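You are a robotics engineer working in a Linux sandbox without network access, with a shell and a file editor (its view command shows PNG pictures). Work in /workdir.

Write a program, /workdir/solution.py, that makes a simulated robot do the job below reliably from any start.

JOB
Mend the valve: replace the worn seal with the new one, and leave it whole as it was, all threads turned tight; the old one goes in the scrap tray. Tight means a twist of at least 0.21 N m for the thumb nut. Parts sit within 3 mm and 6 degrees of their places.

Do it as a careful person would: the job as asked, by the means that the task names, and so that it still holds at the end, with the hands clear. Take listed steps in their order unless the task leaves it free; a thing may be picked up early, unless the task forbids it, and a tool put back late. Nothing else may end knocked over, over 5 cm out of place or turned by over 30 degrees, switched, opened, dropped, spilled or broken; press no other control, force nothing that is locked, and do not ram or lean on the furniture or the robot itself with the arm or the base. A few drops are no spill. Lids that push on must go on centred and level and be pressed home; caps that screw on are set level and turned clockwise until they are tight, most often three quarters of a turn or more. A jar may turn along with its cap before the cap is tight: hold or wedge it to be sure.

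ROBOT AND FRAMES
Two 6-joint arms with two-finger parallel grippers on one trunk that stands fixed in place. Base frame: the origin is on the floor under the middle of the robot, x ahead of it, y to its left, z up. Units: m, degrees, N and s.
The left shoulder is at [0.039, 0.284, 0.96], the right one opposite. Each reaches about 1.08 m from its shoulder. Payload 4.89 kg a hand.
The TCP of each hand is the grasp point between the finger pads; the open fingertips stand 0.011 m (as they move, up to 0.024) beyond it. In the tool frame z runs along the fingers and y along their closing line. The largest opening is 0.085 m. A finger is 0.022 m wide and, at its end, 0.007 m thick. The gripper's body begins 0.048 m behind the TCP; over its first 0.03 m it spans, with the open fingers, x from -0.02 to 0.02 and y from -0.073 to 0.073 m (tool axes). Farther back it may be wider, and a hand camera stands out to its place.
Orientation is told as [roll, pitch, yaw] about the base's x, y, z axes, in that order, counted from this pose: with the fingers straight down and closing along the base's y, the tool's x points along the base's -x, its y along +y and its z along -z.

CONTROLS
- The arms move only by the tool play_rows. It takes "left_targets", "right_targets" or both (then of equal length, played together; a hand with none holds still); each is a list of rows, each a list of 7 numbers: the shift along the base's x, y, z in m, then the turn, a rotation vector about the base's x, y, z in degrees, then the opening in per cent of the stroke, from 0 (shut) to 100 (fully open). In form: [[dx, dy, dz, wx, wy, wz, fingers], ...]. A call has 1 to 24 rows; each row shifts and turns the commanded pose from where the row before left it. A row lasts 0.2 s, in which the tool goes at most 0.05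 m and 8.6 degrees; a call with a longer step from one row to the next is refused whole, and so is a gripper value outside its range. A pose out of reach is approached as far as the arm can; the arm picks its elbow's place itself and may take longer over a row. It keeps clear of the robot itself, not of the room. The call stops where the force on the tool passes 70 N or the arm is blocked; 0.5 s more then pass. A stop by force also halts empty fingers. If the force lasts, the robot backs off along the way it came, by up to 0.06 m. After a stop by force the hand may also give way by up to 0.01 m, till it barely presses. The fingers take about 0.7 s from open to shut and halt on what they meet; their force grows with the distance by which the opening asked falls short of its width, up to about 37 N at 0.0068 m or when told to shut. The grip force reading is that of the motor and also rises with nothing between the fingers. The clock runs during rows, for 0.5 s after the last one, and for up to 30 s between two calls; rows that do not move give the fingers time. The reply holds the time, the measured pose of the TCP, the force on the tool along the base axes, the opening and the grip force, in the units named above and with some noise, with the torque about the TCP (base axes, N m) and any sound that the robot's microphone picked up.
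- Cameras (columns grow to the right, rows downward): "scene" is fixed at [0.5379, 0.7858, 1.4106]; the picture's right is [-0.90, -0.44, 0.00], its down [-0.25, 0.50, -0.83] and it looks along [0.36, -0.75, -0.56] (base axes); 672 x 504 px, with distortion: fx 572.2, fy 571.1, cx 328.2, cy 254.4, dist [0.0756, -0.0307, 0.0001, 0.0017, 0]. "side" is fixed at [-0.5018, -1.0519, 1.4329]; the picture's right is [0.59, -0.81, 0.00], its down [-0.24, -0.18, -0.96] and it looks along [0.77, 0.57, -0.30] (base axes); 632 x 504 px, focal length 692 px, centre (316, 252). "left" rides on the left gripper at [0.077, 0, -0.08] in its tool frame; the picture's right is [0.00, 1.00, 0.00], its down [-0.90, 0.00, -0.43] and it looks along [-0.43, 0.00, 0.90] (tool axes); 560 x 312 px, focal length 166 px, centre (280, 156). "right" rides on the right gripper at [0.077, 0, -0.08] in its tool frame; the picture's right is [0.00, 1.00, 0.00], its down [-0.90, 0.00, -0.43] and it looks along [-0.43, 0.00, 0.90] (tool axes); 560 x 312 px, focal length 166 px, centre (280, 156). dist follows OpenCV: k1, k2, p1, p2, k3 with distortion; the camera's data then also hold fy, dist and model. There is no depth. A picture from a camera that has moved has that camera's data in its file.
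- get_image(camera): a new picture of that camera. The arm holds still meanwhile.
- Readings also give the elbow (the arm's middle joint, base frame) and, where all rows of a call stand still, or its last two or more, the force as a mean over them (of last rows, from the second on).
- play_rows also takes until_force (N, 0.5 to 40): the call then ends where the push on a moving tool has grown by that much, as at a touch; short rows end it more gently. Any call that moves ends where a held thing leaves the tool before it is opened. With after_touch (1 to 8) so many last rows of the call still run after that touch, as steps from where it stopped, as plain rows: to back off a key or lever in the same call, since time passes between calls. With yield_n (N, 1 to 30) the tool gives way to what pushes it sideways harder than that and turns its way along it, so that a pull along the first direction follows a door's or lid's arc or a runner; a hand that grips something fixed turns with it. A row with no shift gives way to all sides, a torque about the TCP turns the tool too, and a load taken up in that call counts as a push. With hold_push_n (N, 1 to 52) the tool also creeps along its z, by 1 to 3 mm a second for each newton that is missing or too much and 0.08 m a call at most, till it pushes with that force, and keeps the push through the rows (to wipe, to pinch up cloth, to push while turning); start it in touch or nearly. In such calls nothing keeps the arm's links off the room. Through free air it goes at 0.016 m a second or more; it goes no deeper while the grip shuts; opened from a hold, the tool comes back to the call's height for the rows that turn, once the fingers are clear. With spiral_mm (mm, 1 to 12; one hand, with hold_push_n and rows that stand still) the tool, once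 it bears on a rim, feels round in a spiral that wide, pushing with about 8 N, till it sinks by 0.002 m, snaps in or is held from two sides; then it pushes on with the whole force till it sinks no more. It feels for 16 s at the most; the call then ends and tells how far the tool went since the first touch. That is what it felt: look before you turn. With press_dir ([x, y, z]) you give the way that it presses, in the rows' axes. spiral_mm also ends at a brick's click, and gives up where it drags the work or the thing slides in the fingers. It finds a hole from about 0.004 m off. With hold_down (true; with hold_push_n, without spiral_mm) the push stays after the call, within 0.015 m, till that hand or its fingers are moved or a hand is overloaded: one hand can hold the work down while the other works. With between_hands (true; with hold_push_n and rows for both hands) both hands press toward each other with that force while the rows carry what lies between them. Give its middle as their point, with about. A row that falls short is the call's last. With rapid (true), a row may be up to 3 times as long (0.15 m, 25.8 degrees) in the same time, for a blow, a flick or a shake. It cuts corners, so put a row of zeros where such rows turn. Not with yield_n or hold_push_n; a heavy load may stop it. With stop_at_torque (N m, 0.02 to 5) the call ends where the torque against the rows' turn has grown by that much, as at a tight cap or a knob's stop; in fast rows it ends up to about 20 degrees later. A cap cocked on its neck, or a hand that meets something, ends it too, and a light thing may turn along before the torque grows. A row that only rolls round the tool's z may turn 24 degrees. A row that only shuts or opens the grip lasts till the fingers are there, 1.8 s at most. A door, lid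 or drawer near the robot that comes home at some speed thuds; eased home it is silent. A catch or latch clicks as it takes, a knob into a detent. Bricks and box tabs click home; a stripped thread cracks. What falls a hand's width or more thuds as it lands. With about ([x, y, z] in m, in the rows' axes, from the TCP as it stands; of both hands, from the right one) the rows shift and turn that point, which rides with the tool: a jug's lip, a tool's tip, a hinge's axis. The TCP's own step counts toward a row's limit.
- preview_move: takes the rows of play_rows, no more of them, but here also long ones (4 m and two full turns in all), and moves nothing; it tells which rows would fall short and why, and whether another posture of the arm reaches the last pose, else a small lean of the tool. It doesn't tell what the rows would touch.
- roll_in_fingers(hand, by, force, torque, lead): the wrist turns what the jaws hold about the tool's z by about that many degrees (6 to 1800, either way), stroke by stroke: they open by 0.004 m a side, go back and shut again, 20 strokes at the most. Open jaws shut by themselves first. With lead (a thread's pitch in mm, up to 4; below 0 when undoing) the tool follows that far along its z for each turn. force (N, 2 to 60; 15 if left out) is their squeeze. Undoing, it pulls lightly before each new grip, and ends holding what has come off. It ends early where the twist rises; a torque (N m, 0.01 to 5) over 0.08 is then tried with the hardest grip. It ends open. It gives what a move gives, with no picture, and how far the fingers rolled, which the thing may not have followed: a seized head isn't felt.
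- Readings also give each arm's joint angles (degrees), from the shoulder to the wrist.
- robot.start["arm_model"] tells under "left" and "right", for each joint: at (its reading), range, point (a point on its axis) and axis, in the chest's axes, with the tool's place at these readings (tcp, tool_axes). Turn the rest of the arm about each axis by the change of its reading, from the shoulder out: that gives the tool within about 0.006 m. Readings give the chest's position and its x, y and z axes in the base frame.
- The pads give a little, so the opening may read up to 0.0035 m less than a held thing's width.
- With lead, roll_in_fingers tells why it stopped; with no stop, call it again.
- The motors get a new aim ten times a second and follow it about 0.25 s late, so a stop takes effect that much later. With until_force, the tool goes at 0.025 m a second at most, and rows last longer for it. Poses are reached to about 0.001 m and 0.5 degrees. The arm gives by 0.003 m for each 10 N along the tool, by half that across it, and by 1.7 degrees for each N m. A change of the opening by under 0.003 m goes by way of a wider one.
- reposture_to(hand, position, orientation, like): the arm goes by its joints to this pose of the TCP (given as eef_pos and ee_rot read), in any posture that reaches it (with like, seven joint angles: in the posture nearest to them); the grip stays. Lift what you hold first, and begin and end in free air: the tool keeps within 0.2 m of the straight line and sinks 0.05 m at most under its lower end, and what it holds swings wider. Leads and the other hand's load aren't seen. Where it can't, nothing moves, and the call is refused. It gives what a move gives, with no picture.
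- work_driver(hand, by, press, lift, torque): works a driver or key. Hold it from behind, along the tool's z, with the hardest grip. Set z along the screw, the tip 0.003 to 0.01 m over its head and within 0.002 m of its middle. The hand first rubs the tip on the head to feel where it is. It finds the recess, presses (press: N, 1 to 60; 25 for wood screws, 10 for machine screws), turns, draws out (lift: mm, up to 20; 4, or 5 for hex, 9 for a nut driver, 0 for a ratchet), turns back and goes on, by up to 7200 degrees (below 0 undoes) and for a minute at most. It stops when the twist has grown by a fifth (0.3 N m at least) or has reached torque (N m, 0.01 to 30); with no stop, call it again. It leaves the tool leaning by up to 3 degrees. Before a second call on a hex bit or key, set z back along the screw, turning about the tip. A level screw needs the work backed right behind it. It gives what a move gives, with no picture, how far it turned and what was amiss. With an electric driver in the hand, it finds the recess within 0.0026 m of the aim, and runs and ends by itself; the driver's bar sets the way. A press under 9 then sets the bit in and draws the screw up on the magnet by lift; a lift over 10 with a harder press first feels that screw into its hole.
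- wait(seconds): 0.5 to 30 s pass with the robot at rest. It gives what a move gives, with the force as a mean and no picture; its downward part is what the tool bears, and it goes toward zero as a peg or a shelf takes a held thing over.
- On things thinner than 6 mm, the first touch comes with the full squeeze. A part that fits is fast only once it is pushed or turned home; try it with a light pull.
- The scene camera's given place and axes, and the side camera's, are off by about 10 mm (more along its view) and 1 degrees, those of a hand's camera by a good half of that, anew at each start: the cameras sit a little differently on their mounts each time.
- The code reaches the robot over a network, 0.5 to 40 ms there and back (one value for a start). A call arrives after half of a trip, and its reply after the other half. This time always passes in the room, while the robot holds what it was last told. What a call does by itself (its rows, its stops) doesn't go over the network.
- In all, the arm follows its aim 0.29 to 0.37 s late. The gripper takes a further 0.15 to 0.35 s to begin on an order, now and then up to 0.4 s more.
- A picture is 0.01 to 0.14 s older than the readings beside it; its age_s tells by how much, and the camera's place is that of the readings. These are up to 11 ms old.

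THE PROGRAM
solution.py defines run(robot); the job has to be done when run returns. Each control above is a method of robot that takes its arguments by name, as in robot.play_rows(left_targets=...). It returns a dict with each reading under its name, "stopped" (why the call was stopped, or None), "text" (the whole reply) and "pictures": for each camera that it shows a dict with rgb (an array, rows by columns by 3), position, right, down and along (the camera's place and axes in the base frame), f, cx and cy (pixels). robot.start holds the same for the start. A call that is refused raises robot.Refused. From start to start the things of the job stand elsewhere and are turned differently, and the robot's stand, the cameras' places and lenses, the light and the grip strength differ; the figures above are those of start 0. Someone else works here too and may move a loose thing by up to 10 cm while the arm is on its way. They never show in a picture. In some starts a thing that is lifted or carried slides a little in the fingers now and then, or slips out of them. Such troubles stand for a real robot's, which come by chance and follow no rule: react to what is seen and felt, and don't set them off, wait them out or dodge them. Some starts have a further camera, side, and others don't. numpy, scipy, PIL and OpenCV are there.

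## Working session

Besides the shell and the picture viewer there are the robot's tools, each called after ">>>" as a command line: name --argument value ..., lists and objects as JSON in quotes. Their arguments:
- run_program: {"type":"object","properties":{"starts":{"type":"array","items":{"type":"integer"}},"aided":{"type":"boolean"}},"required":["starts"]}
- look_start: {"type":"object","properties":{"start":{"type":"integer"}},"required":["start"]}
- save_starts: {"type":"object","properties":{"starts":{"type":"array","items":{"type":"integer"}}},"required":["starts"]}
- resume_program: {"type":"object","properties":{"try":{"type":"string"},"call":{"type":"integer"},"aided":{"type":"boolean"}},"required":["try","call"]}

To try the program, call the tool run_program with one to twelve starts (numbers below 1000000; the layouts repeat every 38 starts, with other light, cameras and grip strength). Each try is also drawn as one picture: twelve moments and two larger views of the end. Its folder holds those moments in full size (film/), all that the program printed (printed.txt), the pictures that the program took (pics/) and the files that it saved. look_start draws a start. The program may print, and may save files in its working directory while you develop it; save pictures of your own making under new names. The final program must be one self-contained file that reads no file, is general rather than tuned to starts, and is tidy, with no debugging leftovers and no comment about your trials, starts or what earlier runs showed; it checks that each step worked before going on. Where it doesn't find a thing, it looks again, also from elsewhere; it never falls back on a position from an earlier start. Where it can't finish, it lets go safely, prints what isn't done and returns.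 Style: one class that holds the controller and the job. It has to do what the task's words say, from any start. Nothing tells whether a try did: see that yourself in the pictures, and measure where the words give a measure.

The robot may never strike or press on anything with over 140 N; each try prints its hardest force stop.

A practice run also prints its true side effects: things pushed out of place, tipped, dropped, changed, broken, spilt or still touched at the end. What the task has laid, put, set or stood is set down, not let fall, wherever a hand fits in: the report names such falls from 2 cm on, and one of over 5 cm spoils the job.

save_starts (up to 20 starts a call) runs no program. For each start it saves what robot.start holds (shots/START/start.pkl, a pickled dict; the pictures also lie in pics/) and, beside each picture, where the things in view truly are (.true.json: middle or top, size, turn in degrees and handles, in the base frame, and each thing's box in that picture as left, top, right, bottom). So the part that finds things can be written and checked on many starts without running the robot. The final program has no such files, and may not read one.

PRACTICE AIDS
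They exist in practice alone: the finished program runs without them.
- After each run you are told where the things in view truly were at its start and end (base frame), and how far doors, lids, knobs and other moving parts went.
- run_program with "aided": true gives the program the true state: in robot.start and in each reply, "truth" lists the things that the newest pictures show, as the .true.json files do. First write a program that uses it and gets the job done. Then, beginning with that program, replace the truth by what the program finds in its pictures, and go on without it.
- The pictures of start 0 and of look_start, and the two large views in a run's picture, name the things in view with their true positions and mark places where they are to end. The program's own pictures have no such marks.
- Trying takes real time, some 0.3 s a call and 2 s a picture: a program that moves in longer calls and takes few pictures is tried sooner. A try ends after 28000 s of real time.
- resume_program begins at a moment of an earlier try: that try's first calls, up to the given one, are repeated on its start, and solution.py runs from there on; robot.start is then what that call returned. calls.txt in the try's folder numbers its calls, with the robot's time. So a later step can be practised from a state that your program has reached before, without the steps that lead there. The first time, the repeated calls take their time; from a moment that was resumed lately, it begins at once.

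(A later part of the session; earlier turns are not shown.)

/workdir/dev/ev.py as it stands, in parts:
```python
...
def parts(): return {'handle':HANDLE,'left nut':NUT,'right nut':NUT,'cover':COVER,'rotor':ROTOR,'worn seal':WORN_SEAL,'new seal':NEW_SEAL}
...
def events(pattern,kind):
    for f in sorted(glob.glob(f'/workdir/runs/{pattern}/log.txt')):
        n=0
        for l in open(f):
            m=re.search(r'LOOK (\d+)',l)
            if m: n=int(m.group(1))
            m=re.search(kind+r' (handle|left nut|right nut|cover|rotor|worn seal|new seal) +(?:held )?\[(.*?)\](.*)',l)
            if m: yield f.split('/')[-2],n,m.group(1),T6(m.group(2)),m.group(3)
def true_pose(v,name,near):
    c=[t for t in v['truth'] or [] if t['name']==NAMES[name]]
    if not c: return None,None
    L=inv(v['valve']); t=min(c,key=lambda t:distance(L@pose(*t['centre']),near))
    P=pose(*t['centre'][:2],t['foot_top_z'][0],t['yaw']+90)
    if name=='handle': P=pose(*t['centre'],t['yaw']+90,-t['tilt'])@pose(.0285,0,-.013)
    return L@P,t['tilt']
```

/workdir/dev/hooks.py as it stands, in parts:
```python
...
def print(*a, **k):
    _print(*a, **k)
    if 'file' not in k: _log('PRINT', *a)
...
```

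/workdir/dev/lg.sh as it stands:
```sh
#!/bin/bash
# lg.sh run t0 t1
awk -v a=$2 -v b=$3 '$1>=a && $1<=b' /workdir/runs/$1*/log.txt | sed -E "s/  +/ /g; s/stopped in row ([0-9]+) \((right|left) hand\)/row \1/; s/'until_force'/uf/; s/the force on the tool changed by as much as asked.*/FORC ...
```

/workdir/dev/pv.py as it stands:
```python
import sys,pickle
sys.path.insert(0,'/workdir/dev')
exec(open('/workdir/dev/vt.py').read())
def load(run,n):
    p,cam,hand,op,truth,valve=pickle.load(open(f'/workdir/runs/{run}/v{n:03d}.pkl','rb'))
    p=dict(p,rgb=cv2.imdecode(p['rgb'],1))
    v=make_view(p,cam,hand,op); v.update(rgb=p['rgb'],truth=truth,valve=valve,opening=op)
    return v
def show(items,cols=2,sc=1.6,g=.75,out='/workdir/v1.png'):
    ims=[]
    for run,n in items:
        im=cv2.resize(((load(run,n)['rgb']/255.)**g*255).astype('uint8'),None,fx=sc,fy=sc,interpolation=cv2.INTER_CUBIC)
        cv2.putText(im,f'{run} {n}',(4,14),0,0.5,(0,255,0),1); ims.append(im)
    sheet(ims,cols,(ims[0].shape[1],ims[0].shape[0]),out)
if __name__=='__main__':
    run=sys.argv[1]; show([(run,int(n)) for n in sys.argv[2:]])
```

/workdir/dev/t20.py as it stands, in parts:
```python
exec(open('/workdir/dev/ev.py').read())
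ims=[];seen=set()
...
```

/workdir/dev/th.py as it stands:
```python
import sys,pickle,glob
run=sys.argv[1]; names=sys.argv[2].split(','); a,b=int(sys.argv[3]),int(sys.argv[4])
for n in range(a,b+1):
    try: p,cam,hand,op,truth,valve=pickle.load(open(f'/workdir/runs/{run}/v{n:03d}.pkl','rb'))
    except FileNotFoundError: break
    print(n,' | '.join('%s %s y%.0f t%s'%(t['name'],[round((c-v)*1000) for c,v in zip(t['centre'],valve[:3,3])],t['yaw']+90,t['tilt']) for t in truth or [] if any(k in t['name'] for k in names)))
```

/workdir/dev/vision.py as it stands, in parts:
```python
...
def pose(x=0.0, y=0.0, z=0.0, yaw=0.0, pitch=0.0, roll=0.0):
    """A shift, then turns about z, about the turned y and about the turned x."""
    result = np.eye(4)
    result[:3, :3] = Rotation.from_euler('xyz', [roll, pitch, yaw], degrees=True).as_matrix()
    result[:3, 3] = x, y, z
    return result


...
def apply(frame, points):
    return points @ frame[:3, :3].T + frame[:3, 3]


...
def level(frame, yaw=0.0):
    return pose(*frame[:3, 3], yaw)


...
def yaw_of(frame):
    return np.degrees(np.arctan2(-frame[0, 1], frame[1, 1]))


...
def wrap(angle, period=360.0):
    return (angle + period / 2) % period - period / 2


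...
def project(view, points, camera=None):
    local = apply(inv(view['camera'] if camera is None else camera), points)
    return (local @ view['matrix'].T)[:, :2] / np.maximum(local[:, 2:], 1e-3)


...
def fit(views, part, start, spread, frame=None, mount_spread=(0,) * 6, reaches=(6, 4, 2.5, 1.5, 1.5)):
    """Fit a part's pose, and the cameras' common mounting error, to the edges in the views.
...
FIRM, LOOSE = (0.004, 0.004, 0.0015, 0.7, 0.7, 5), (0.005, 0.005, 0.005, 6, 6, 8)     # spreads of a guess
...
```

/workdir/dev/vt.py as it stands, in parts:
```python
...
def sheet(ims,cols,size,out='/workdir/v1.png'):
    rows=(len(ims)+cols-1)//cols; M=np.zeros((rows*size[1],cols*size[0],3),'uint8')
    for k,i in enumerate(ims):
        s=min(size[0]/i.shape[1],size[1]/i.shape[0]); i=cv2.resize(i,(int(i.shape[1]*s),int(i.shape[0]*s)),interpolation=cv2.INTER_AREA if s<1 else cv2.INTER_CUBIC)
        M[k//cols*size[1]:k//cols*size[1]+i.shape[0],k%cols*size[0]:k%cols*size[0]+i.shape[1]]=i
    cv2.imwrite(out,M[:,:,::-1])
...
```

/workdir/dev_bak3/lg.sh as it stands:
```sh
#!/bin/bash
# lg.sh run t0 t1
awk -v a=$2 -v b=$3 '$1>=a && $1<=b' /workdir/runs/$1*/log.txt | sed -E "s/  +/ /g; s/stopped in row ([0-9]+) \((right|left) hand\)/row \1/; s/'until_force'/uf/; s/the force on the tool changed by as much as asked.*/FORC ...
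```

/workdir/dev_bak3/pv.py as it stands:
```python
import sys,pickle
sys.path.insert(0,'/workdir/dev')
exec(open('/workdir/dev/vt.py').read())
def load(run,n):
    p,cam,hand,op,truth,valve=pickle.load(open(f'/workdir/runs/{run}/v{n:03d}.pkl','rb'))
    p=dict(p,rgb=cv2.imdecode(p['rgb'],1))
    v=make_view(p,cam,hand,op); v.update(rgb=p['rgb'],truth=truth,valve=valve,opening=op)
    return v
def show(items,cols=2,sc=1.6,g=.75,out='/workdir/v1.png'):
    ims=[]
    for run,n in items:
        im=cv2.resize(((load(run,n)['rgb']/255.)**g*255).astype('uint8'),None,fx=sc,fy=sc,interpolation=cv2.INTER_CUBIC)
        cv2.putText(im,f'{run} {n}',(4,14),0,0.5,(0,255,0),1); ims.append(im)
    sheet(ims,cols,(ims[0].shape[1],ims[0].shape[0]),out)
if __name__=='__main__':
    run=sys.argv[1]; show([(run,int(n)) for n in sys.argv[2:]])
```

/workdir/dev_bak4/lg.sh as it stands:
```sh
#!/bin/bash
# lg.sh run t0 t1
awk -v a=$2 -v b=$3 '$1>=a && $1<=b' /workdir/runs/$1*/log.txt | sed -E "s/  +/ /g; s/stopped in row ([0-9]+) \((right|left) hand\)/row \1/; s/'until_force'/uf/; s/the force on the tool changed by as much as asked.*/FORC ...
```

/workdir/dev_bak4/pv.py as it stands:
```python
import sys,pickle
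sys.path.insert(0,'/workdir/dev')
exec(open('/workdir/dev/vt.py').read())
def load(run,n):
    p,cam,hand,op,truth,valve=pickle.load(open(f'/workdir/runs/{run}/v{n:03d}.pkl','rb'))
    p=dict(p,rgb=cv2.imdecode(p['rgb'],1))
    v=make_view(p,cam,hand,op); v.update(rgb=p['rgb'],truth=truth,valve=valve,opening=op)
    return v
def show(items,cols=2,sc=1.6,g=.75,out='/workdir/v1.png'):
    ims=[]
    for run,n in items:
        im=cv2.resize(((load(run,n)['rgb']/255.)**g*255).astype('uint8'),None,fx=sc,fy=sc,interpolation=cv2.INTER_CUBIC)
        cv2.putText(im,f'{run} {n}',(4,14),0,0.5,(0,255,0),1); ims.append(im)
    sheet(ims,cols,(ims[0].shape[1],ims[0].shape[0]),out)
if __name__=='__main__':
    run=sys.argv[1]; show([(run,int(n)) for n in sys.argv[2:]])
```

View /workdir/v1.png

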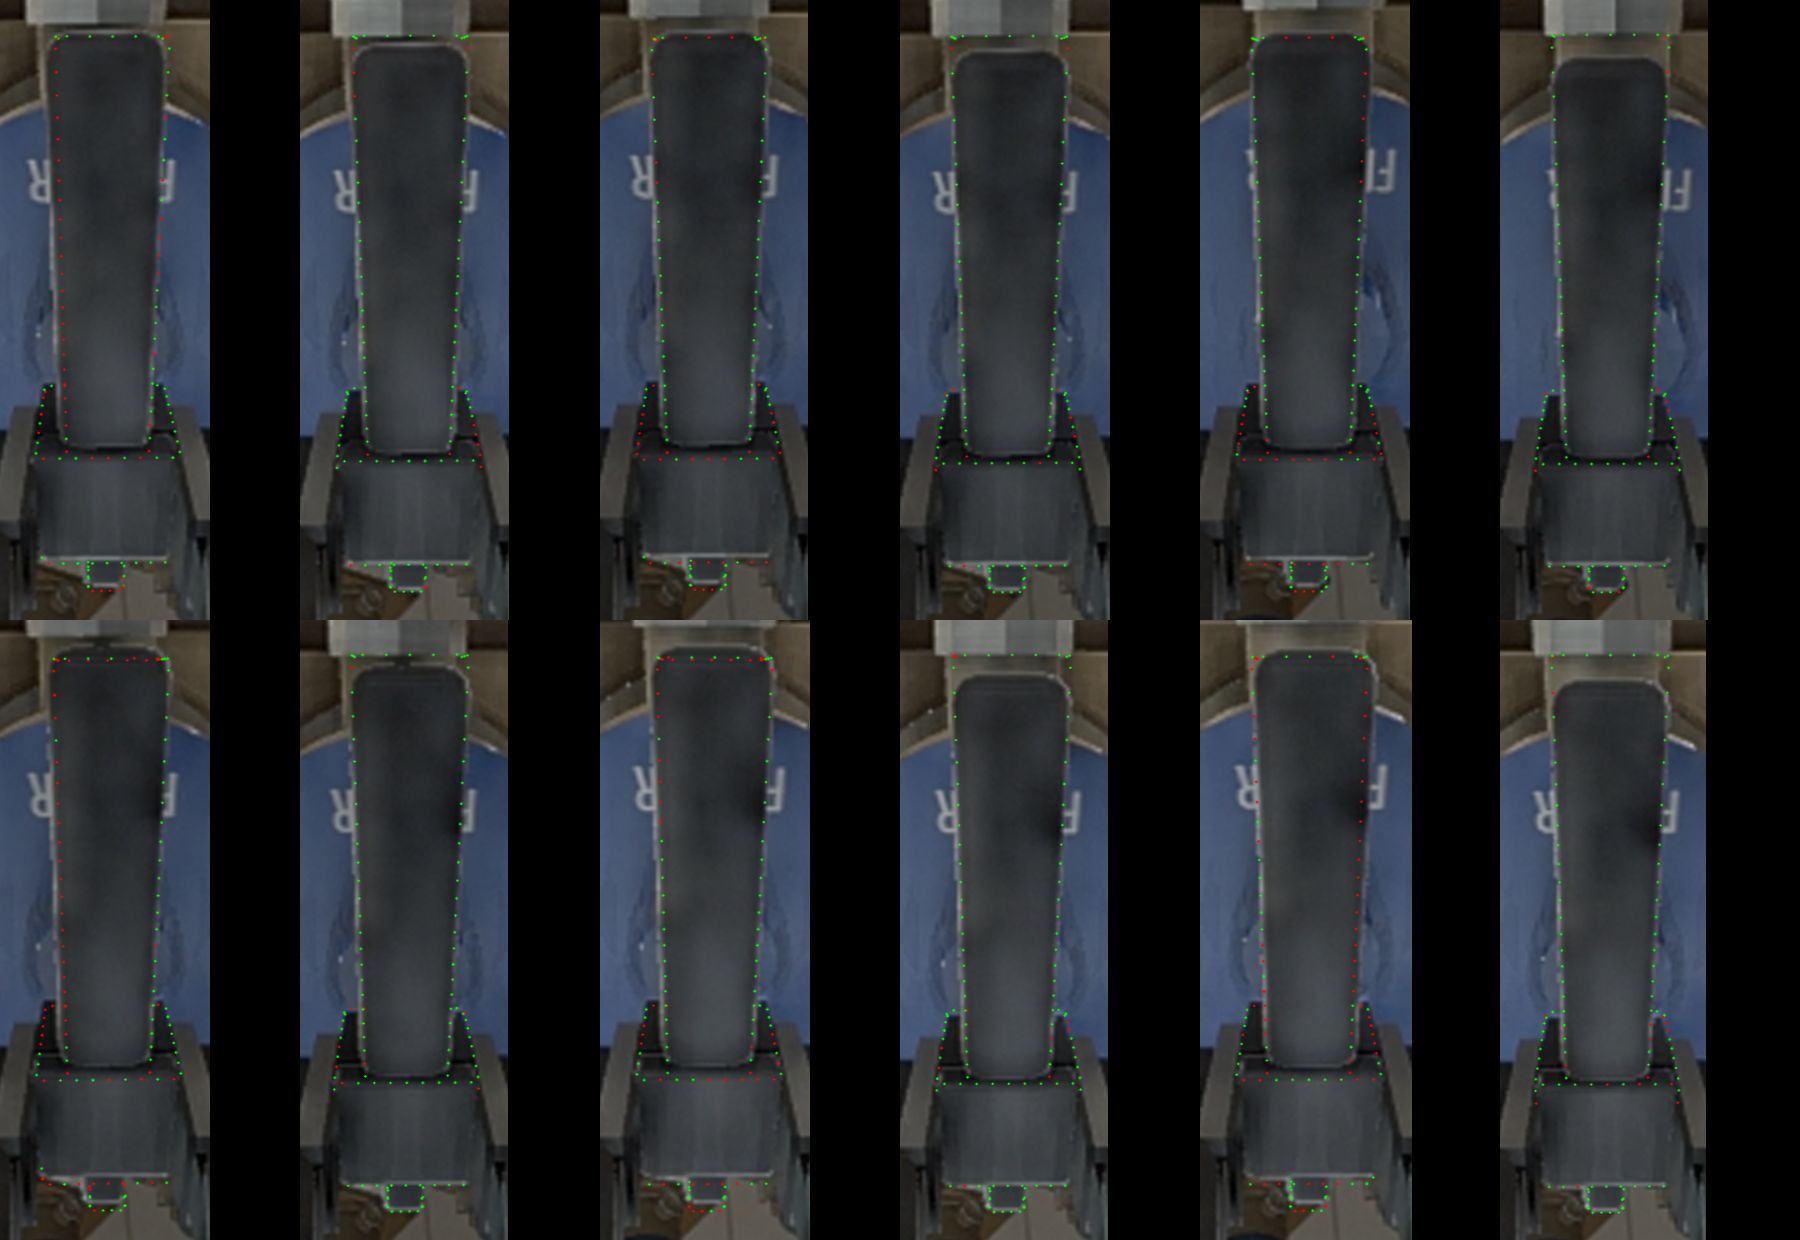

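```bash
cd /workdir && for f in runs/01[4568]*/log.txt; do grep -nE "left the tool|slipped" $f | grep -v PRINT | while IFS=: read n rest; do echo "== $f"; sed -n "$((n-2)),$((n))p" $f | sed -E "s/  +/ /g" | cut -c1-110; sed -n "$n,\$p" $f | grep -m1 -E "note|spot" | sed -E "s/  +/ /g" | cut -c1-130; done; done
```

```text
== runs/014_start0/log.txt
 522.1 play 3 {'until_force': 20} r [ 110.3 -345.8 -6.2 -0.2 -0.3 0. ] F[-0.5, -0.1, -1.2] T[0.03, 0.0, -0.02]
 522.1 > insert rotor 
 524.0 play 5 r [ 112.1 -346. 159.8 -0.2 -0.3 0. ] F[0.2, 0.1, -0.4] T[0.01, 0.0, 0.0] op 0.2/30 STOP stopped 
 527.5 spot rotor truth [ 864. -444. 740.] yaw 2 tilt 0 err [ 0.4 -0.5 -0.7]
== runs/015_start1/log.txt
 834.8 play 2 {'until_force': 20} r [ -34.7 -291.8 -62. 0.2 -6.5 -0. ] F[-0.3, 0.0, -0.7] T[-0.01, 0.0, 0.0] o
 834.8 > insert handle 
 836.9 play 5 r [ -36.2 -291.5 100.5 0.2 -6.5 -0. ] F[-0.2, -0.7, 0.7] T[0.0, -0.04, -0.01] op 0.0/34 STOP sto
 841.1 spot handle [ -31.3 -271.3 -98.5 0.3 -6.3 5.3] truth [ 691.4 -339.9 781.5] yaw -84 tilt 90 err [ 27.5 18.3 -40.3] [0.77]
== runs/015_start1/log.txt
 942.5 > insert handle 
 943.9 play 4 r [ -31.9 -290.4 99.6 0.1 -5.8 -1.9] F[0.0, -0.2, 0.4] T[0.02, -0.01, 0.01] op 25.6/46 
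 946.7 play 8 r [ -1.2 0.5 101. 0.1 -2. -0.2] F[0.4, -0.2, 0.1] T[-0.01, 0.01, 0.06] op 0.0/37 STOP stopped in
 950.7 spot handle [170. 130.4 -98.5 -4.8 -5.1 -86.5] truth [ 604.1 -155.4 781.5] yaw 186 tilt 90 err [315.9 235.5 -40.3] [0.69]
== runs/016_start1/log.txt
 301.8 play 1 l [ -1.2 79.4 96.7 -0. 0.2 120.4] F[-0.1, -0.4, -0.5] T[0.02, 0.02, -0.01] op 26.7/46 
 305.9 play 17 l [ 0.8 210.2 95.4 0. 0. 0.5] F[-0.1, -0.7, 0.4] T[-0.05, 0.01, 0.0] op 0.0/36 ['heard: thud']
 306.6 play 4 l [ 0.6 210. 95.1 0. 0. 0.6] F[-0.2, 0.4, -0.3] T[0.02, 0.0, 0.01] op 0.0/36 STOP stopped in row
 324.7 note left nut [ -13.6 362.6 -100. 0. 0. -0.2] truth yaw -107 tilt 0 err [-0.1 0.3 -0.2] snap
== runs/016_start1/log.txt
 728.6 play 1 r [ 40.8 -221.6 -26.5 0.1 0.1 0. ] F[0.2, -0.7, -0.8] T[0.01, 0.0, 0.01] op 26.6/46 
 729.7 play 2 r [ -0.6 -209. -27.2 0.1 0. 0. ] F[-0.5, -0.9, 0.0] T[0.03, -0.04, 0.01] op 7.5/2 
 730.6 play 4 r [ 0.1 -210.1 -8.2 0.1 0.2 0. ] F[0.3, -0.6, -1.1] T[0.08, 0.05, 0.03] op 0.0/32 STOP stopped i
 749.8 note right nut [ 1.6 -201.6 -100. 0. 0. -0. ] truth yaw -85 tilt 0 err [-0.1 0.1 0. ] snap
== runs/016_start1/log.txt
 923.8 play 1 r [ -20.8 -279.3 -30.6 0. -6. 0. ] F[0.4, 0.1, -0.2] T[0.05, 0.01, -0.01] op 27.9/46 
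 924.8 play 2 r [ -1. -209.6 -30.1 0. -2.3 0. ] F[0.0, -0.3, 0.0] T[-0.02, 0.0, 0.01] op 2.1/2 
 925.8 play 4 r [ 0.2 -211.2 -17.9 0.1 -2.2 0. ] F[0.2, 0.4, 0.3] T[0.04, 0.02, 0.02] op 0.0/37 STOP stopped i
 943.8 note handle [ 5.5 -204.5 -98.5 0.5 -6.3 9.4] truth yaw 9 tilt 6 err [-0.6 -0.4 0.4] snap
== runs/016_start6/log.txt
 207.8 play 4 r [ -1.6 -208.7 -27. 0. 0.2 -0.2] F[0.3, -0.2, -0.5] T[-0.03, -0.01, -0.01] op 26.7/40 
 208.9 play 2 r [ 40.8 -220.1 -27.7 -0.1 0.2 -0.2] F[-0.7, -0.5, -0.2] T[-0.03, 0.02, 0.01] op 0.0/12 
 209.8 play 1 r [ 40.7 -220.2 -28.2 -0.2 0. -0.2] F[0.2, 0.3, 0.1] T[-0.01, -0.03, -0.02] op 0.0/30 STOP stopp
 226.2 note right nut [ 22.3 -217.1 -100. 0. 0. -0.2] truth yaw -158 tilt 0 err [ 0.3 -0.7 1.5] snap
== runs/018_start22/log.txt
 516.3 > insert cover 
 517.2 play 1 r [ -21.1 -521. -17.6 0.1 -0. -0. ] F[0.2, -0.3, 0.6] T[-0.04, 0.02, 0.02] op 35.4/1 
 518.3 play 8 r [ -17.4 -478.1 -19.5 0.2 0.1 -0. ] F[0.1, -3.3, -0.6] T[0.23, 0.05, 0.0] op 0.0/33 STOP stoppe
 533.2 note cover [ -20.9 -521.6 -100. 0. 0. 0.1] truth yaw 0 tilt 0 err [-0.6 -0.6 0. ] snap
== runs/018_start22/log.txt
 878.3 play 2 r [ -1.7 -209.5 -29.1 -0.4 -2.3 0.2] F[0.2, 0.0, -0.6] T[0.0, -0.03, -0.01] op 28.0/41 
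 879.8 play 4 r [ -0.6 -209.4 95.8 -0.3 -2.3 0.2] F[-0.5, 0.1, 0.1] T[0.0, -0.03, -0.01] op 27.6/0 ['heard: th
 881.0 play 6 r [ 0.1 -154.8 94.7 -0.3 -2.1 0.1] F[-0.5, 0.1, 0.7] T[0.06, 0.01, 0.03] op 0.3/30 STOP stopped 
 899.8 note handle [ 58.6 -155.1 -98.5 4.1 -5.4 74.4] truth yaw 74 tilt 6 err [ 0.2 -0.7 0.4] snap
== runs/018_start36/log.txt
 698.7 play 2 r [ -0.3 -209.9 -25.9 0.2 0.1 -0. ] F[0.2, -0.3, 0.0] T[-0.01, 0.0, 0.0] op 26.6/34 
 700.0 play 3 r [ -1.2 -210. 72.9 0.2 0.2 -0. ] F[-0.1, -0.4, -0.2] T[0.02, -0.01, 0.01] op 26.1/1 
 701.1 play 4 r [ 0.3 -162.8 75. 0.2 0.1 0.1] F[-0.4, 1.5, 0.3] T[-0.06, -0.03, 0.02] op 0.0/28 STOP stopped i
 719.4 note right nut [ -8. -199.1 -100. 0. 0. -0. ] truth yaw -87 tilt 0 err [-0.3 0.1 -0.9] snap
```

```bash
cd /workdir && grep -E "recognise|LOOK" runs/017_start8/log.txt | awk '/LOOK/{n=$NF;next} /n[0-9][0-9] |n[5-9] /{print n,$0}' | sed -E "s/  +/ /g" | cut -c1-170 | head -30
cat > dev/t21.py <<'E'
exec(open('/workdir/dev/ev.py').read())
ims=[]
for run,n,name,P,rest in list(events('017_start8','note'))[:40]:
    if not('tilt 178' in rest or 'tilt 90' in rest) or len(ims)>=18: continue
    for k in (n-1,n):
        v=load(run,k); px=project(v,apply(P,np.array([[-.02,0,.013]])))[0].astype(int)
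        im=((v['rgb']/255.)**.6*255).astype('uint8'); im=np.pad(im,((60,60),(60,60),(0,0)))[px[1]+5:px[1]+115,px[0]+5:px[0]+115]
        im=cv2.resize(im,(330,330),interpolation=cv2.INTER_CUBIC); cv2.putText(im,str(k),(4,14),0,0.5,(0,255,0),1); ims.append(im)
sheet(ims,6,(330,330))
E
python dev/t21.py
```

```text
12 51.6 recognise red [159.3 407.6 -99.8 -0. 0.1 -10.9] {0: (0.86, 1.01)} n6 0.2s
13 57.9 recognise yellow [ 285.1 -329.9 -99.2 0.4 1.1 0.4] {0: (0.79, 1.0)} n5 0.1s
17 96.3 recognise grey [ -6.2 -323.5 -84.1 90.6 11.1 18. ] {1: (0.65, 0.97), 0: (0.56, 0.99), 2: (0.55, 0.5), 3: (0.53, 0.75)} n13 0.5s
23 144.1 recognise grey [ -26.6 -279. -99. -0.5 -7.2 28.2] {0: (0.65, 0.98), 2: (0.58, 0.74), 1: (0.55, 0.95), 3: (0.54, 0.84)} n13 0.6s
31 211.2 recognise grey [ 22.7 -175.2 -97.7 4.4 2.4 -108.6] {0: (0.64, 0.98), 3: (0.64, 0.75), 1: (0.55, 0.6), 2: (0.53, 0.93)} n13 0.5s
39 279.9 recognise grey [ 3.9 -235.3 -73.1 168.9 57.9 9.6] {3: (0.64, 0.92), 2: (0.61, 0.86), 0: (0.59, 0.96), 1: (0.55, 0.94)} n13 0.5s
45 327.5 recognise grey None {0: (0.6, 0.97), 3: (0.57, 0.95), 1: (0.52, 0.85), 2: (0.51, 0.94)} n9 0.4s
47 338.7 recognise grey None {1: (0.52, 0.9), 0: (0.51, 0.94), 3: (0.51, 0.92), 2: (0.47, 0.89)} n9 0.4s
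50 356.2 recognise grey [ -22.7 -270.1 -73.5 -178.5 16.5 -4.1] {3: (0.63, 0.94), 0: (0.61, 0.98), 1: (0.56, 0.95), 2: (0.49, 0.82)} n13 0.5s
56 402.2 recognise grey [ -19.4 -269.8 -100.1 0.1 -7.6 -12.1] {0: (0.62, 0.97), 3: (0.6, 0.94), 1: (0.58, 0.93), 2: (0.57, 0.92)} n13 0.6s
64 521.8 recognise grey [ -24.6 -281.1 -73.1 179.3 -0.3 6.8] {3: (0.65, 0.94), 1: (0.6, 0.95), 0: (0.59, 0.97), 2: (0.52, 0.87)} n13 0.5s
70 568.2 recognise grey [ -18.9 -277.6 -100.1 -2.2 -5.5 -18.3] {0: (0.65, 0.97), 3: (0.64, 0.94), 1: (0.6, 0.93), 2: (0.58, 0.92)} n13 0.5s
78 691.7 recognise grey [ -20.8 -281.4 -100.1 -0.1 -7.1 0.2] {0: (0.63, 0.96), 3: (0.59, 0.92), 1: (0.55, 0.92), 2: (0.5, 0.8)} n13 0.6s
86 811.0 recognise grey [ -23. -281. -73.6 179.4 -0.1 8.1] {3: (0.65, 0.95), 1: (0.62, 0.97), 2: (0.6, 0.77), 0: (0.59, 0.98)} n9 0.4s
92 857.4 recognise grey [ -20.7 -271.8 -73.2 -176.5 24.9 -4.8] {3: (0.6, 0.95), 0: (0.59, 0.96), 1: (0.59, 0.8), 2: (0.58, 0.95)} n9 0.4s
98 900.3 recognise grey [ -22.3 -272.5 -73.7 176.3 -28.1 4.4] {3: (0.6, 0.94), 0: (0.59, 0.97), 1: (0.55, 0.92), 2: (0.48, 0.92)} n13 0.5s
104 945.1 recognise grey [ -18.3 -264.8 -100.2 0.2 -7.4 -9.5] {0: (0.65, 0.98), 3: (0.63, 0.95), 1: (0.55, 0.94), 2: (0.51, 0.93)} n13 0.4s
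112 1075.2 recognise grey [ -6.1 -280.2 -100.5 2.3 -6.7 0.8] {0: (0.65, 0.97), 3: (0.64, 0.94), 2: (0.56, 0.92), 1: (0.56, 0.94)} n9 0.3s
120 1196.5 recognise grey [ -21.3 -280.2 -100.2 -0.7 -7.2 -0.2] {0: (0.64, 0.97), 3: (0.63, 0.93), 1: (0.58, 0.95), 2: (0.52, 0.81)} n13 0.5s
```

View /workdir/v1.png

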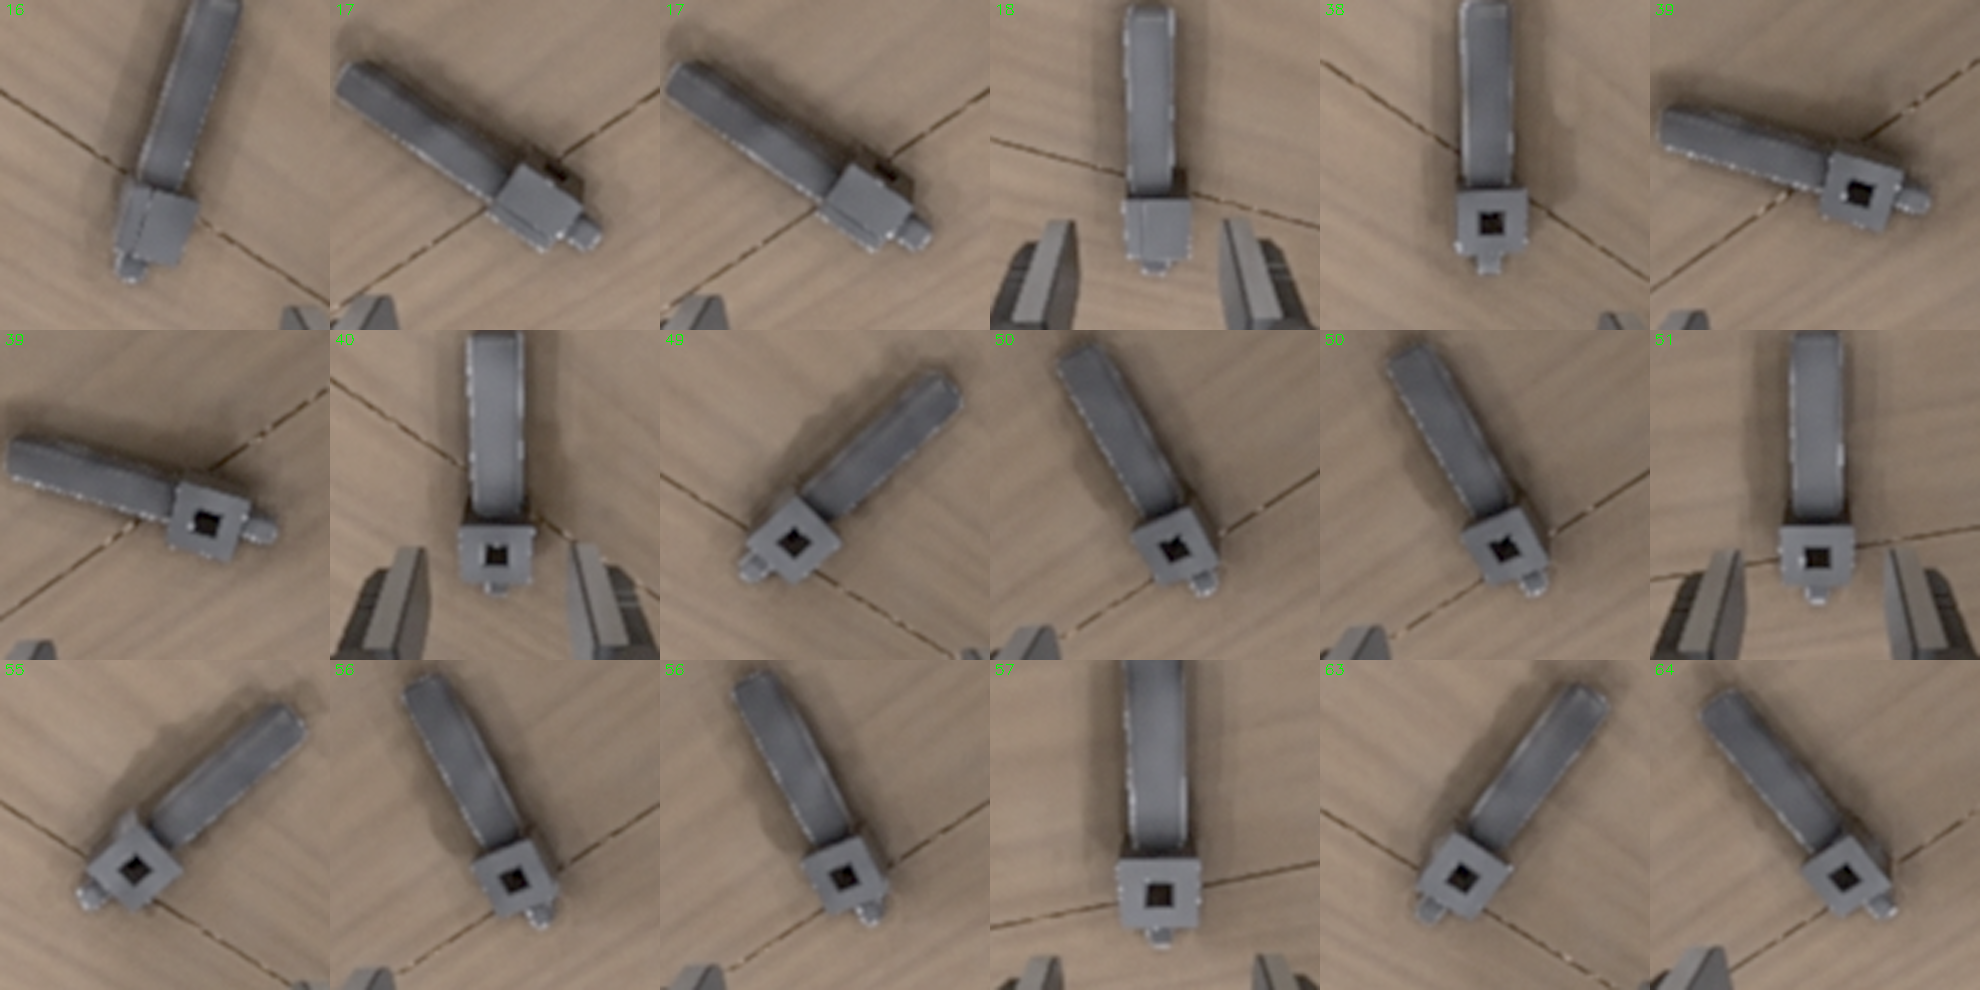

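```bash
cd /workdir && python dev/th.py 017_start8 handle 40 44;  python dev/th.py 017_start8 handle 18 22; dev/lg.sh 017_start8 287 318 150; python dev/pv.py 017_start8 41 42 19 20
```

```text
40 valve handle [-17, -252, -86] y217 t178
41 valve handle [-17, -252, -86] y217 t178
42 valve handle [-50, -274, -38] y180 t119
43 valve handle [-49, -265, -86] y169 t178
44 valve handle [-49, -265, -86] y169 t178
18 valve handle [-28, -344, -86] y108 t90
19 valve handle [-28, -344, -86] y108 t90
20 valve handle [-38, -296, -42] y30 t30
21 valve handle [-53, -292, -88] y28 t6
22 valve handle [-53, -292, -88] y28 t6
 287.6 play 3 r [-32.3 -256.4 5. -1. -6.3 37.9] F[0.1,0.0,-0.5] T[0.01,0.02,0.02] op 35.8/0 
 287.6 LOOK 40
 287.6 recognise grey [4.5 -234.2 -74.8 169. 58. 9.5] {3: (0.67,0.96)} n1 0.0s
 287.6 note handle [4.5 -234.2 -74.8 169. 58. 9.5] truth centre [-17.2 -251.6 -86.2] yaw 217 tilt 178 FREE
 290.4 play 10 {uf: 8} r [-25.9 -258.3 -46. -1.4 -6.5 37.5] F[0.7,0.8,-0.4] T[-0.02,0.0,0.02] op 35.8/0 
 292.3 play 6 {uf: 6} r [-23.3 -256.2 -71.9 -1.3 -6.4 38. ] F[-0.4,0.1,0.2] T[0.01,0.0,-0.01] op 35.8/0 
 292.3 LOOK 41
 292.3 recognise grey [5.9 -234.4 -74.2 169.4 57.4 9.3] {3: (0.68,0.95)} n1 0.0s
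 293.8 play 1 r [-23.2 -256.1 -71.6 -1.2 -5.9 38. ] F[0.2,0.0,0.6] T[0.03,0.01,-0.02] op 17.9/39 
 294.9 play 2 {uf: 20} r [-23.4 -255.6 -61.5 -1.3 -6.4 38. ] F[-0.2,0.0,-0.1] T[-0.01,-0.04,-0.03] op 17.9/39 
 294.9 > set_down handle 
 296.4 play 4 r [-24.3 -253.5 74.6 -1.2 -6.4 38. ] F[0.0,-0.6,-1.1] T[-0.02,-0.01,-0.03] op 17.9/39 
 299.9 play 14 r [-54.9 -287. 77. 60.2 -0.2 -0.1] F[0.3,0.1,-0.7] T[0.0,-0.04,0.02] op 17.9/39 
 301.2 play 3 r [-55.9 -287.3 -30.6 60.1 0. 0. ] F[-0.3,-0.2,-1.1] T[0.04,-0.01,0.01] op 17.9/39 
 301.2 LOOK 42
 301.2 measure_hold handle held [36.6 -0.2 -14.2 -179.1 -0.1 17.2] [(0.56,-1),(0.54,1.0),(0.49,-1),(0.49,-1),19] truth centre [-50.2 -273.6 -38.2] yaw
 303.4 play 6 {uf: 4} r [-57.6 -284.5 -60.9 59.5 -9.8 -5.8] F[-0.3,0.6,0.3] T[-0.02,0.03,0.01] op 17.9/39 
 305.3 play 7 {uf: 3} r [-58.3 -286.2 -72.4 59.6 -9.8 -5.8] F[1.5,0.2,0.0] T[0.02,0.03,0.0] op 17.9/39 STOP row 7: the force on the tool changed by as
 305.3 > release handle
 306.6 play 1 r [-58.6 -286. -71.5 59.6 -9.7 -5.9] F[-1.4,0.7,3.3] T[0.03,0.06,0.0] op 22.7/0 
 308.5 play 6 r [-74.9 -348.8 -35.1 59.6 -9.8 -5.8] F[0.1,0.5,0.1] T[0.02,-0.01,-0.06] op 22.7/0 
 308.5 > search handle
 310.0 play 4 r [-72.9 -348.9 111.5 59.7 -9.8 -6.1] F[-0.6,0.8,0.5] T[-0.01,0.0,-0.01] op 22.7/0 
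 312.5 play 9 r [-18.5 -280.6 119.5 0.2 0.1 0. ] F[-0.3,0.3,0.0] T[0.0,-0.02,-0.04] op 22.7/0 
 314.2 play 1 r [-18.5 -280.7 119.4 0.1 0.1 0. ] F[0.6,0.2,0.4] T[-0.01,-0.02,-0.01] op 85.1/0 
 314.2 LOOK 43
 314.2 recognise grey [-18.9 -270.4 -96.6 0.1 -10.4 -12.3] {0: (0.73,0.98),3: (0.69,0.99),1: (0.64,0.91),2: (0.64,0.97)} n164 3.7s
 314.2 > inspect handle 
```

View /workdir/v1.png

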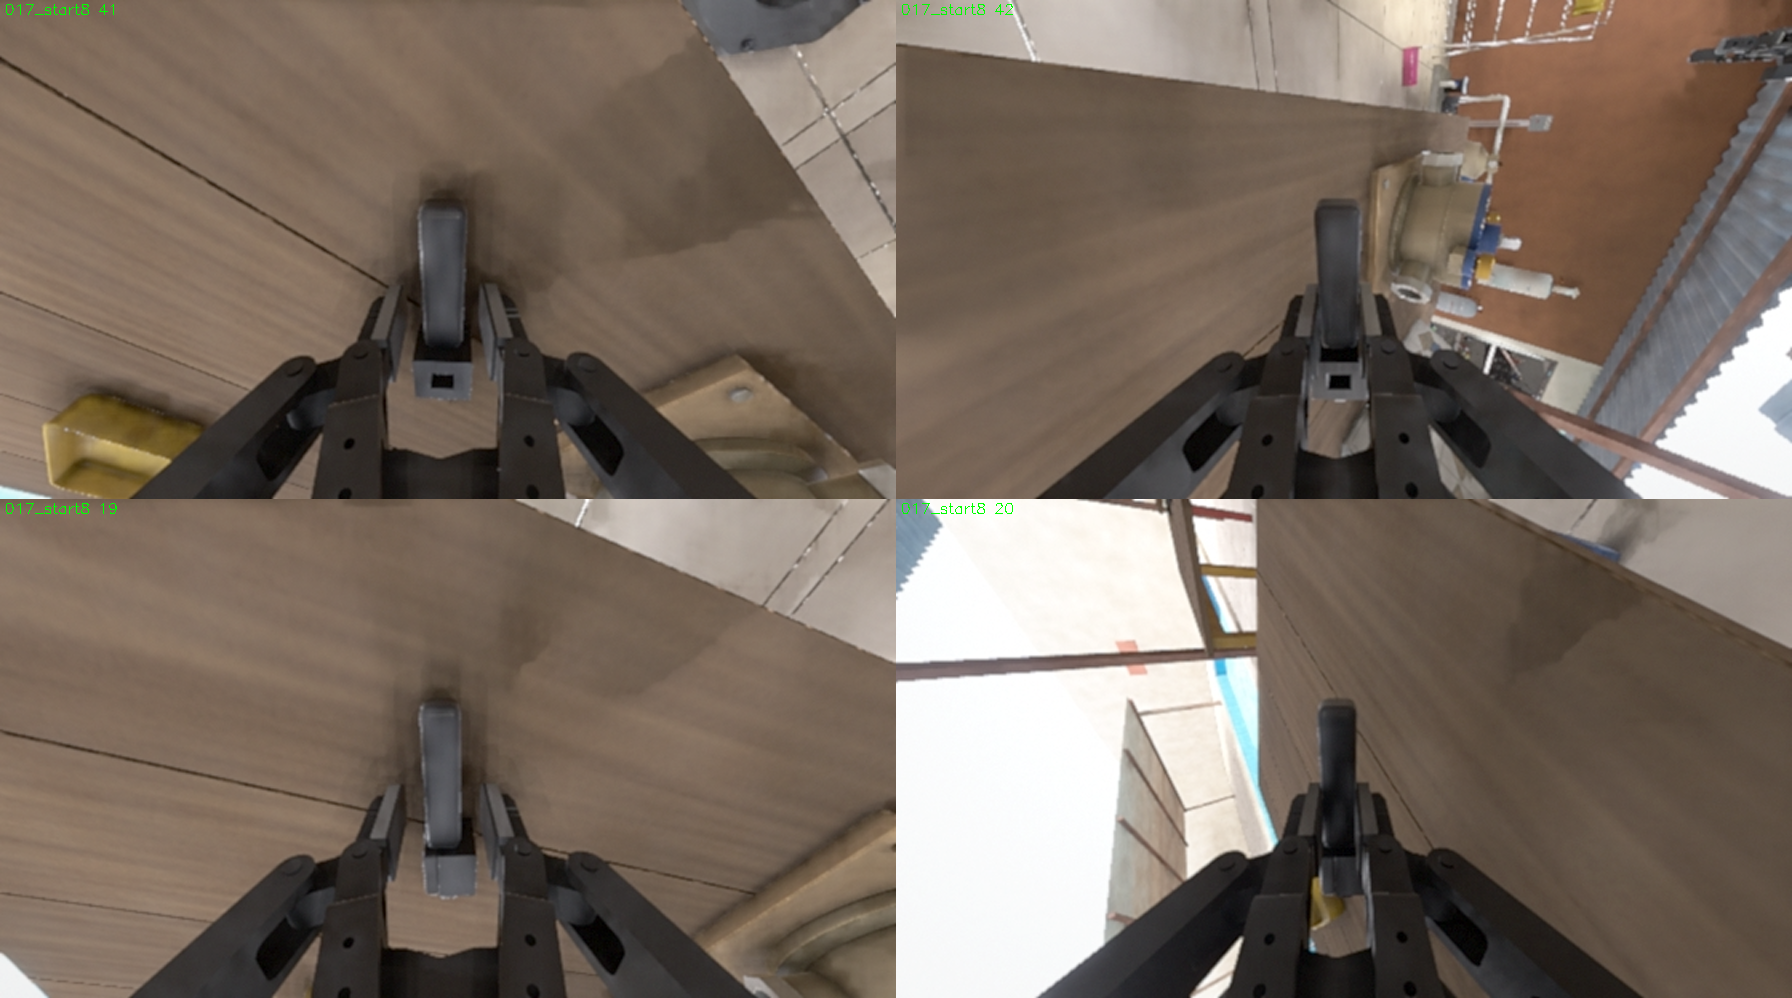

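```bash
cd /workdir && cp -r dev dev_bak5
cat > dev/bench.py <<'E'
exec(open('/workdir/dev/ev.py').read())
import collections,os
def dataset():
    f='/workdir/bench.pkl'
    if os.path.exists(f): return pickle.load(open(f,'rb'))
    D=[]
    for kind in ('measure_hold','note'):
        for run,n,name,g,rest in events('01[689]_*',kind):
            v=load(run,n); est=v['hand']@g if kind=='measure_hold' else g
            P,tilt=true_pose(v,name,est)
            if P is None or tilt>12: continue
            if name=='handle': P=P@pose(-.0008)
            part=parts()[name]
            if part['period']!=360: P=P@pose(yaw=(wrap(yaw_of(P)-yaw_of(est),part['period']) if part['period'] else 0)+yaw_of(est)-yaw_of(P))
            D.append((kind,run,n,name,P,est))
    pickle.dump(D,open(f,'wb')); return D
def bench(only=None,kinds=('measure_hold','note')):
    R=collections.defaultdict(list); rng=np.random.default_rng(0)
    for kind,run,n,name,P,est in dataset():
        if only and not any(o in name for o in only) or kind not in kinds: continue
        v=load(run,n); part=parts()[name]
        g=pose(*rng.normal(0,.001,2),rng.normal(0,.0005))@P
        if kind=='measure_hold':
            pl,_,s=fit([v],part,g,(0.003, 0.0007, 0.003, 0.7, 4, 4 if part['period'] in (60, 180) else 0.3),frame=v['hand']@pose(z=-.016))
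        else: pl,_,s=fit([v],part,g,FIRM,frame=level(g))
        R[(name.replace('left ','').replace('right ',''),kind[:4],'valve' if abs(P[1,3])<.1 else 'table')].append([s,*(pl-P)[:3,3]*1000,wrap(yaw_of(pl)-yaw_of(P))])
    for k,a in sorted(R.items()):
        a=np.array(a); print('%-28s n%3d sup %.2f %.2f mean %s sd %s max %s'%(' '.join(k),len(a),a[:,0].min(),np.median(a[:,0]),a[:,1:].mean(0).round(1),a[:,1:].std(0).round(1),np.abs(a[:,1:]).max(0).round(1)))
if __name__=='__main__': bench()
E
time python dev/bench.py
```

```text
cover meas table             n 14 sup 0.70 0.80 mean [0.2 0.2 0.6 0.1] sd [0.3 0.5 0.8 0.2] max [0.5 1.  2.2 0.5]
cover meas valve             n 17 sup 0.69 0.78 mean [0.1 0.  0.7 0. ] sd [0.4 0.4 0.6 0.3] max [0.9 0.8 2.2 0.6]
cover note table             n 34 sup 0.81 0.84 mean [-0.3  0.   0.2 -0.1] sd [0.3 0.4 0.6 0.3] max [0.9 0.9 1.9 0.7]
cover note valve             n 28 sup 0.73 0.79 mean [ 0.2 -0.1 -0.1  0.1] sd [0.3 0.4 0.7 0.2] max [0.7 1.  1.8 0.5]
handle meas table            n 14 sup 0.62 0.76 mean [-0.4  0.1 -0.9  0. ] sd [0.6 0.4 1.  0.2] max [1.6 0.8 2.3 0.4]
handle meas valve            n 30 sup 0.60 0.74 mean [-0.8 -0.   0.1 -0. ] sd [1.  0.5 0.7 0.2] max [3.  2.  1.6 0.6]
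handle note table            n 40 sup 0.59 0.73 mean [-0.4  0.1  0.7  0.3] sd [0.7 0.5 0.8 0.6] max [1.7 1.1 2.3 1.5]
handle note valve            n 28 sup 0.70 0.77 mean [-0.4  0.1  0.4  0.1] sd [1.2 0.4 0.9 0.3] max [2.7 1.5 2.  0.9]
new seal meas valve          n 14 sup 0.49 0.68 mean [-0.4 -0.1  0.4 -0.1] sd [0.4 0.3 0.7 0.4] max [1.2 0.6 1.6 1.3]
new seal note table          n 14 sup 0.79 0.86 mean [-0.2 -0.1  0.5 -0.1] sd [0.3 0.4 0.4 0.4] max [0.7 0.9 1.  0.7]
new seal note valve          n 14 sup 0.63 0.75 mean [ 0. -0. -0. -0.] sd [0.4 0.3 0.4 0.4] max [0.7 0.6 1.  0.8]
nut meas table               n 26 sup 0.83 0.91 mean [0.2 0.  0.3 0. ] sd [0.5 0.3 0.6 0. ] max [1.2 0.7 1.4 0. ]
nut meas valve               n 28 sup 0.75 0.90 mean [0.4 0.  0.2 0. ] sd [0.5 0.4 0.6 0. ] max [1.8 0.8 2.4 0. ]
nut note table               n 62 sup 0.72 0.88 mean [-0.   0.1  0.   0. ] sd [0.5 0.4 0.5 0. ] max [1.2 1.1 1.1 0. ]
nut note valve               n 84 sup 0.68 0.87 mean [-0.  -0.1 -0.2  0. ] sd [0.4 0.3 0.4 0. ] max [1.3 1.1 1.  0.2]
rotor meas table             n 14 sup 0.71 0.77 mean [ 0.7 -0.  -0.1 -0. ] sd [0.7 0.3 0.9 0.1] max [1.7 0.5 1.8 0.1]
rotor meas valve             n 14 sup 0.64 0.75 mean [ 0.3 -0.   0.1  0. ] sd [0.6 0.4 0.6 0. ] max [1.5 0.8 1.6 0.2]
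rotor note table             n 28 sup 0.69 0.76 mean [ 0.2 -0.1  0.   0.1] sd [0.6 0.3 0.6 1. ] max [1.3 0.7 1.3 3. ]
rotor note valve             n 28 sup 0.72 0.88 mean [ 0.8  0.1 -0.9 -0.3] sd [0.8 0.4 0.7 3.3] max [2.6 1.  2.2 5.2]
worn seal meas table         n 14 sup 0.55 0.75 mean [-0.4 -0.1  0.5 -0.2] sd [0.5 0.4 0.7 0.6] max [1.5 0.9 1.9 2.1]
worn seal note table         n 14 sup 0.78 0.85 mean [-0.4 -0.   0.3  0. ] sd [0.2 0.4 0.5 0.3] max [0.8 0.7 1.5 0.5]
worn seal note valve         n 14 sup 0.54 0.61 mean [-0.4 -0.1  0.1 -0. ] sd [0.7 0.3 0.5 0.4] max [1.6 0.6 1.  0.6]
real	0m17.240s
user	0m17.194s
sys	0m0.199s
```

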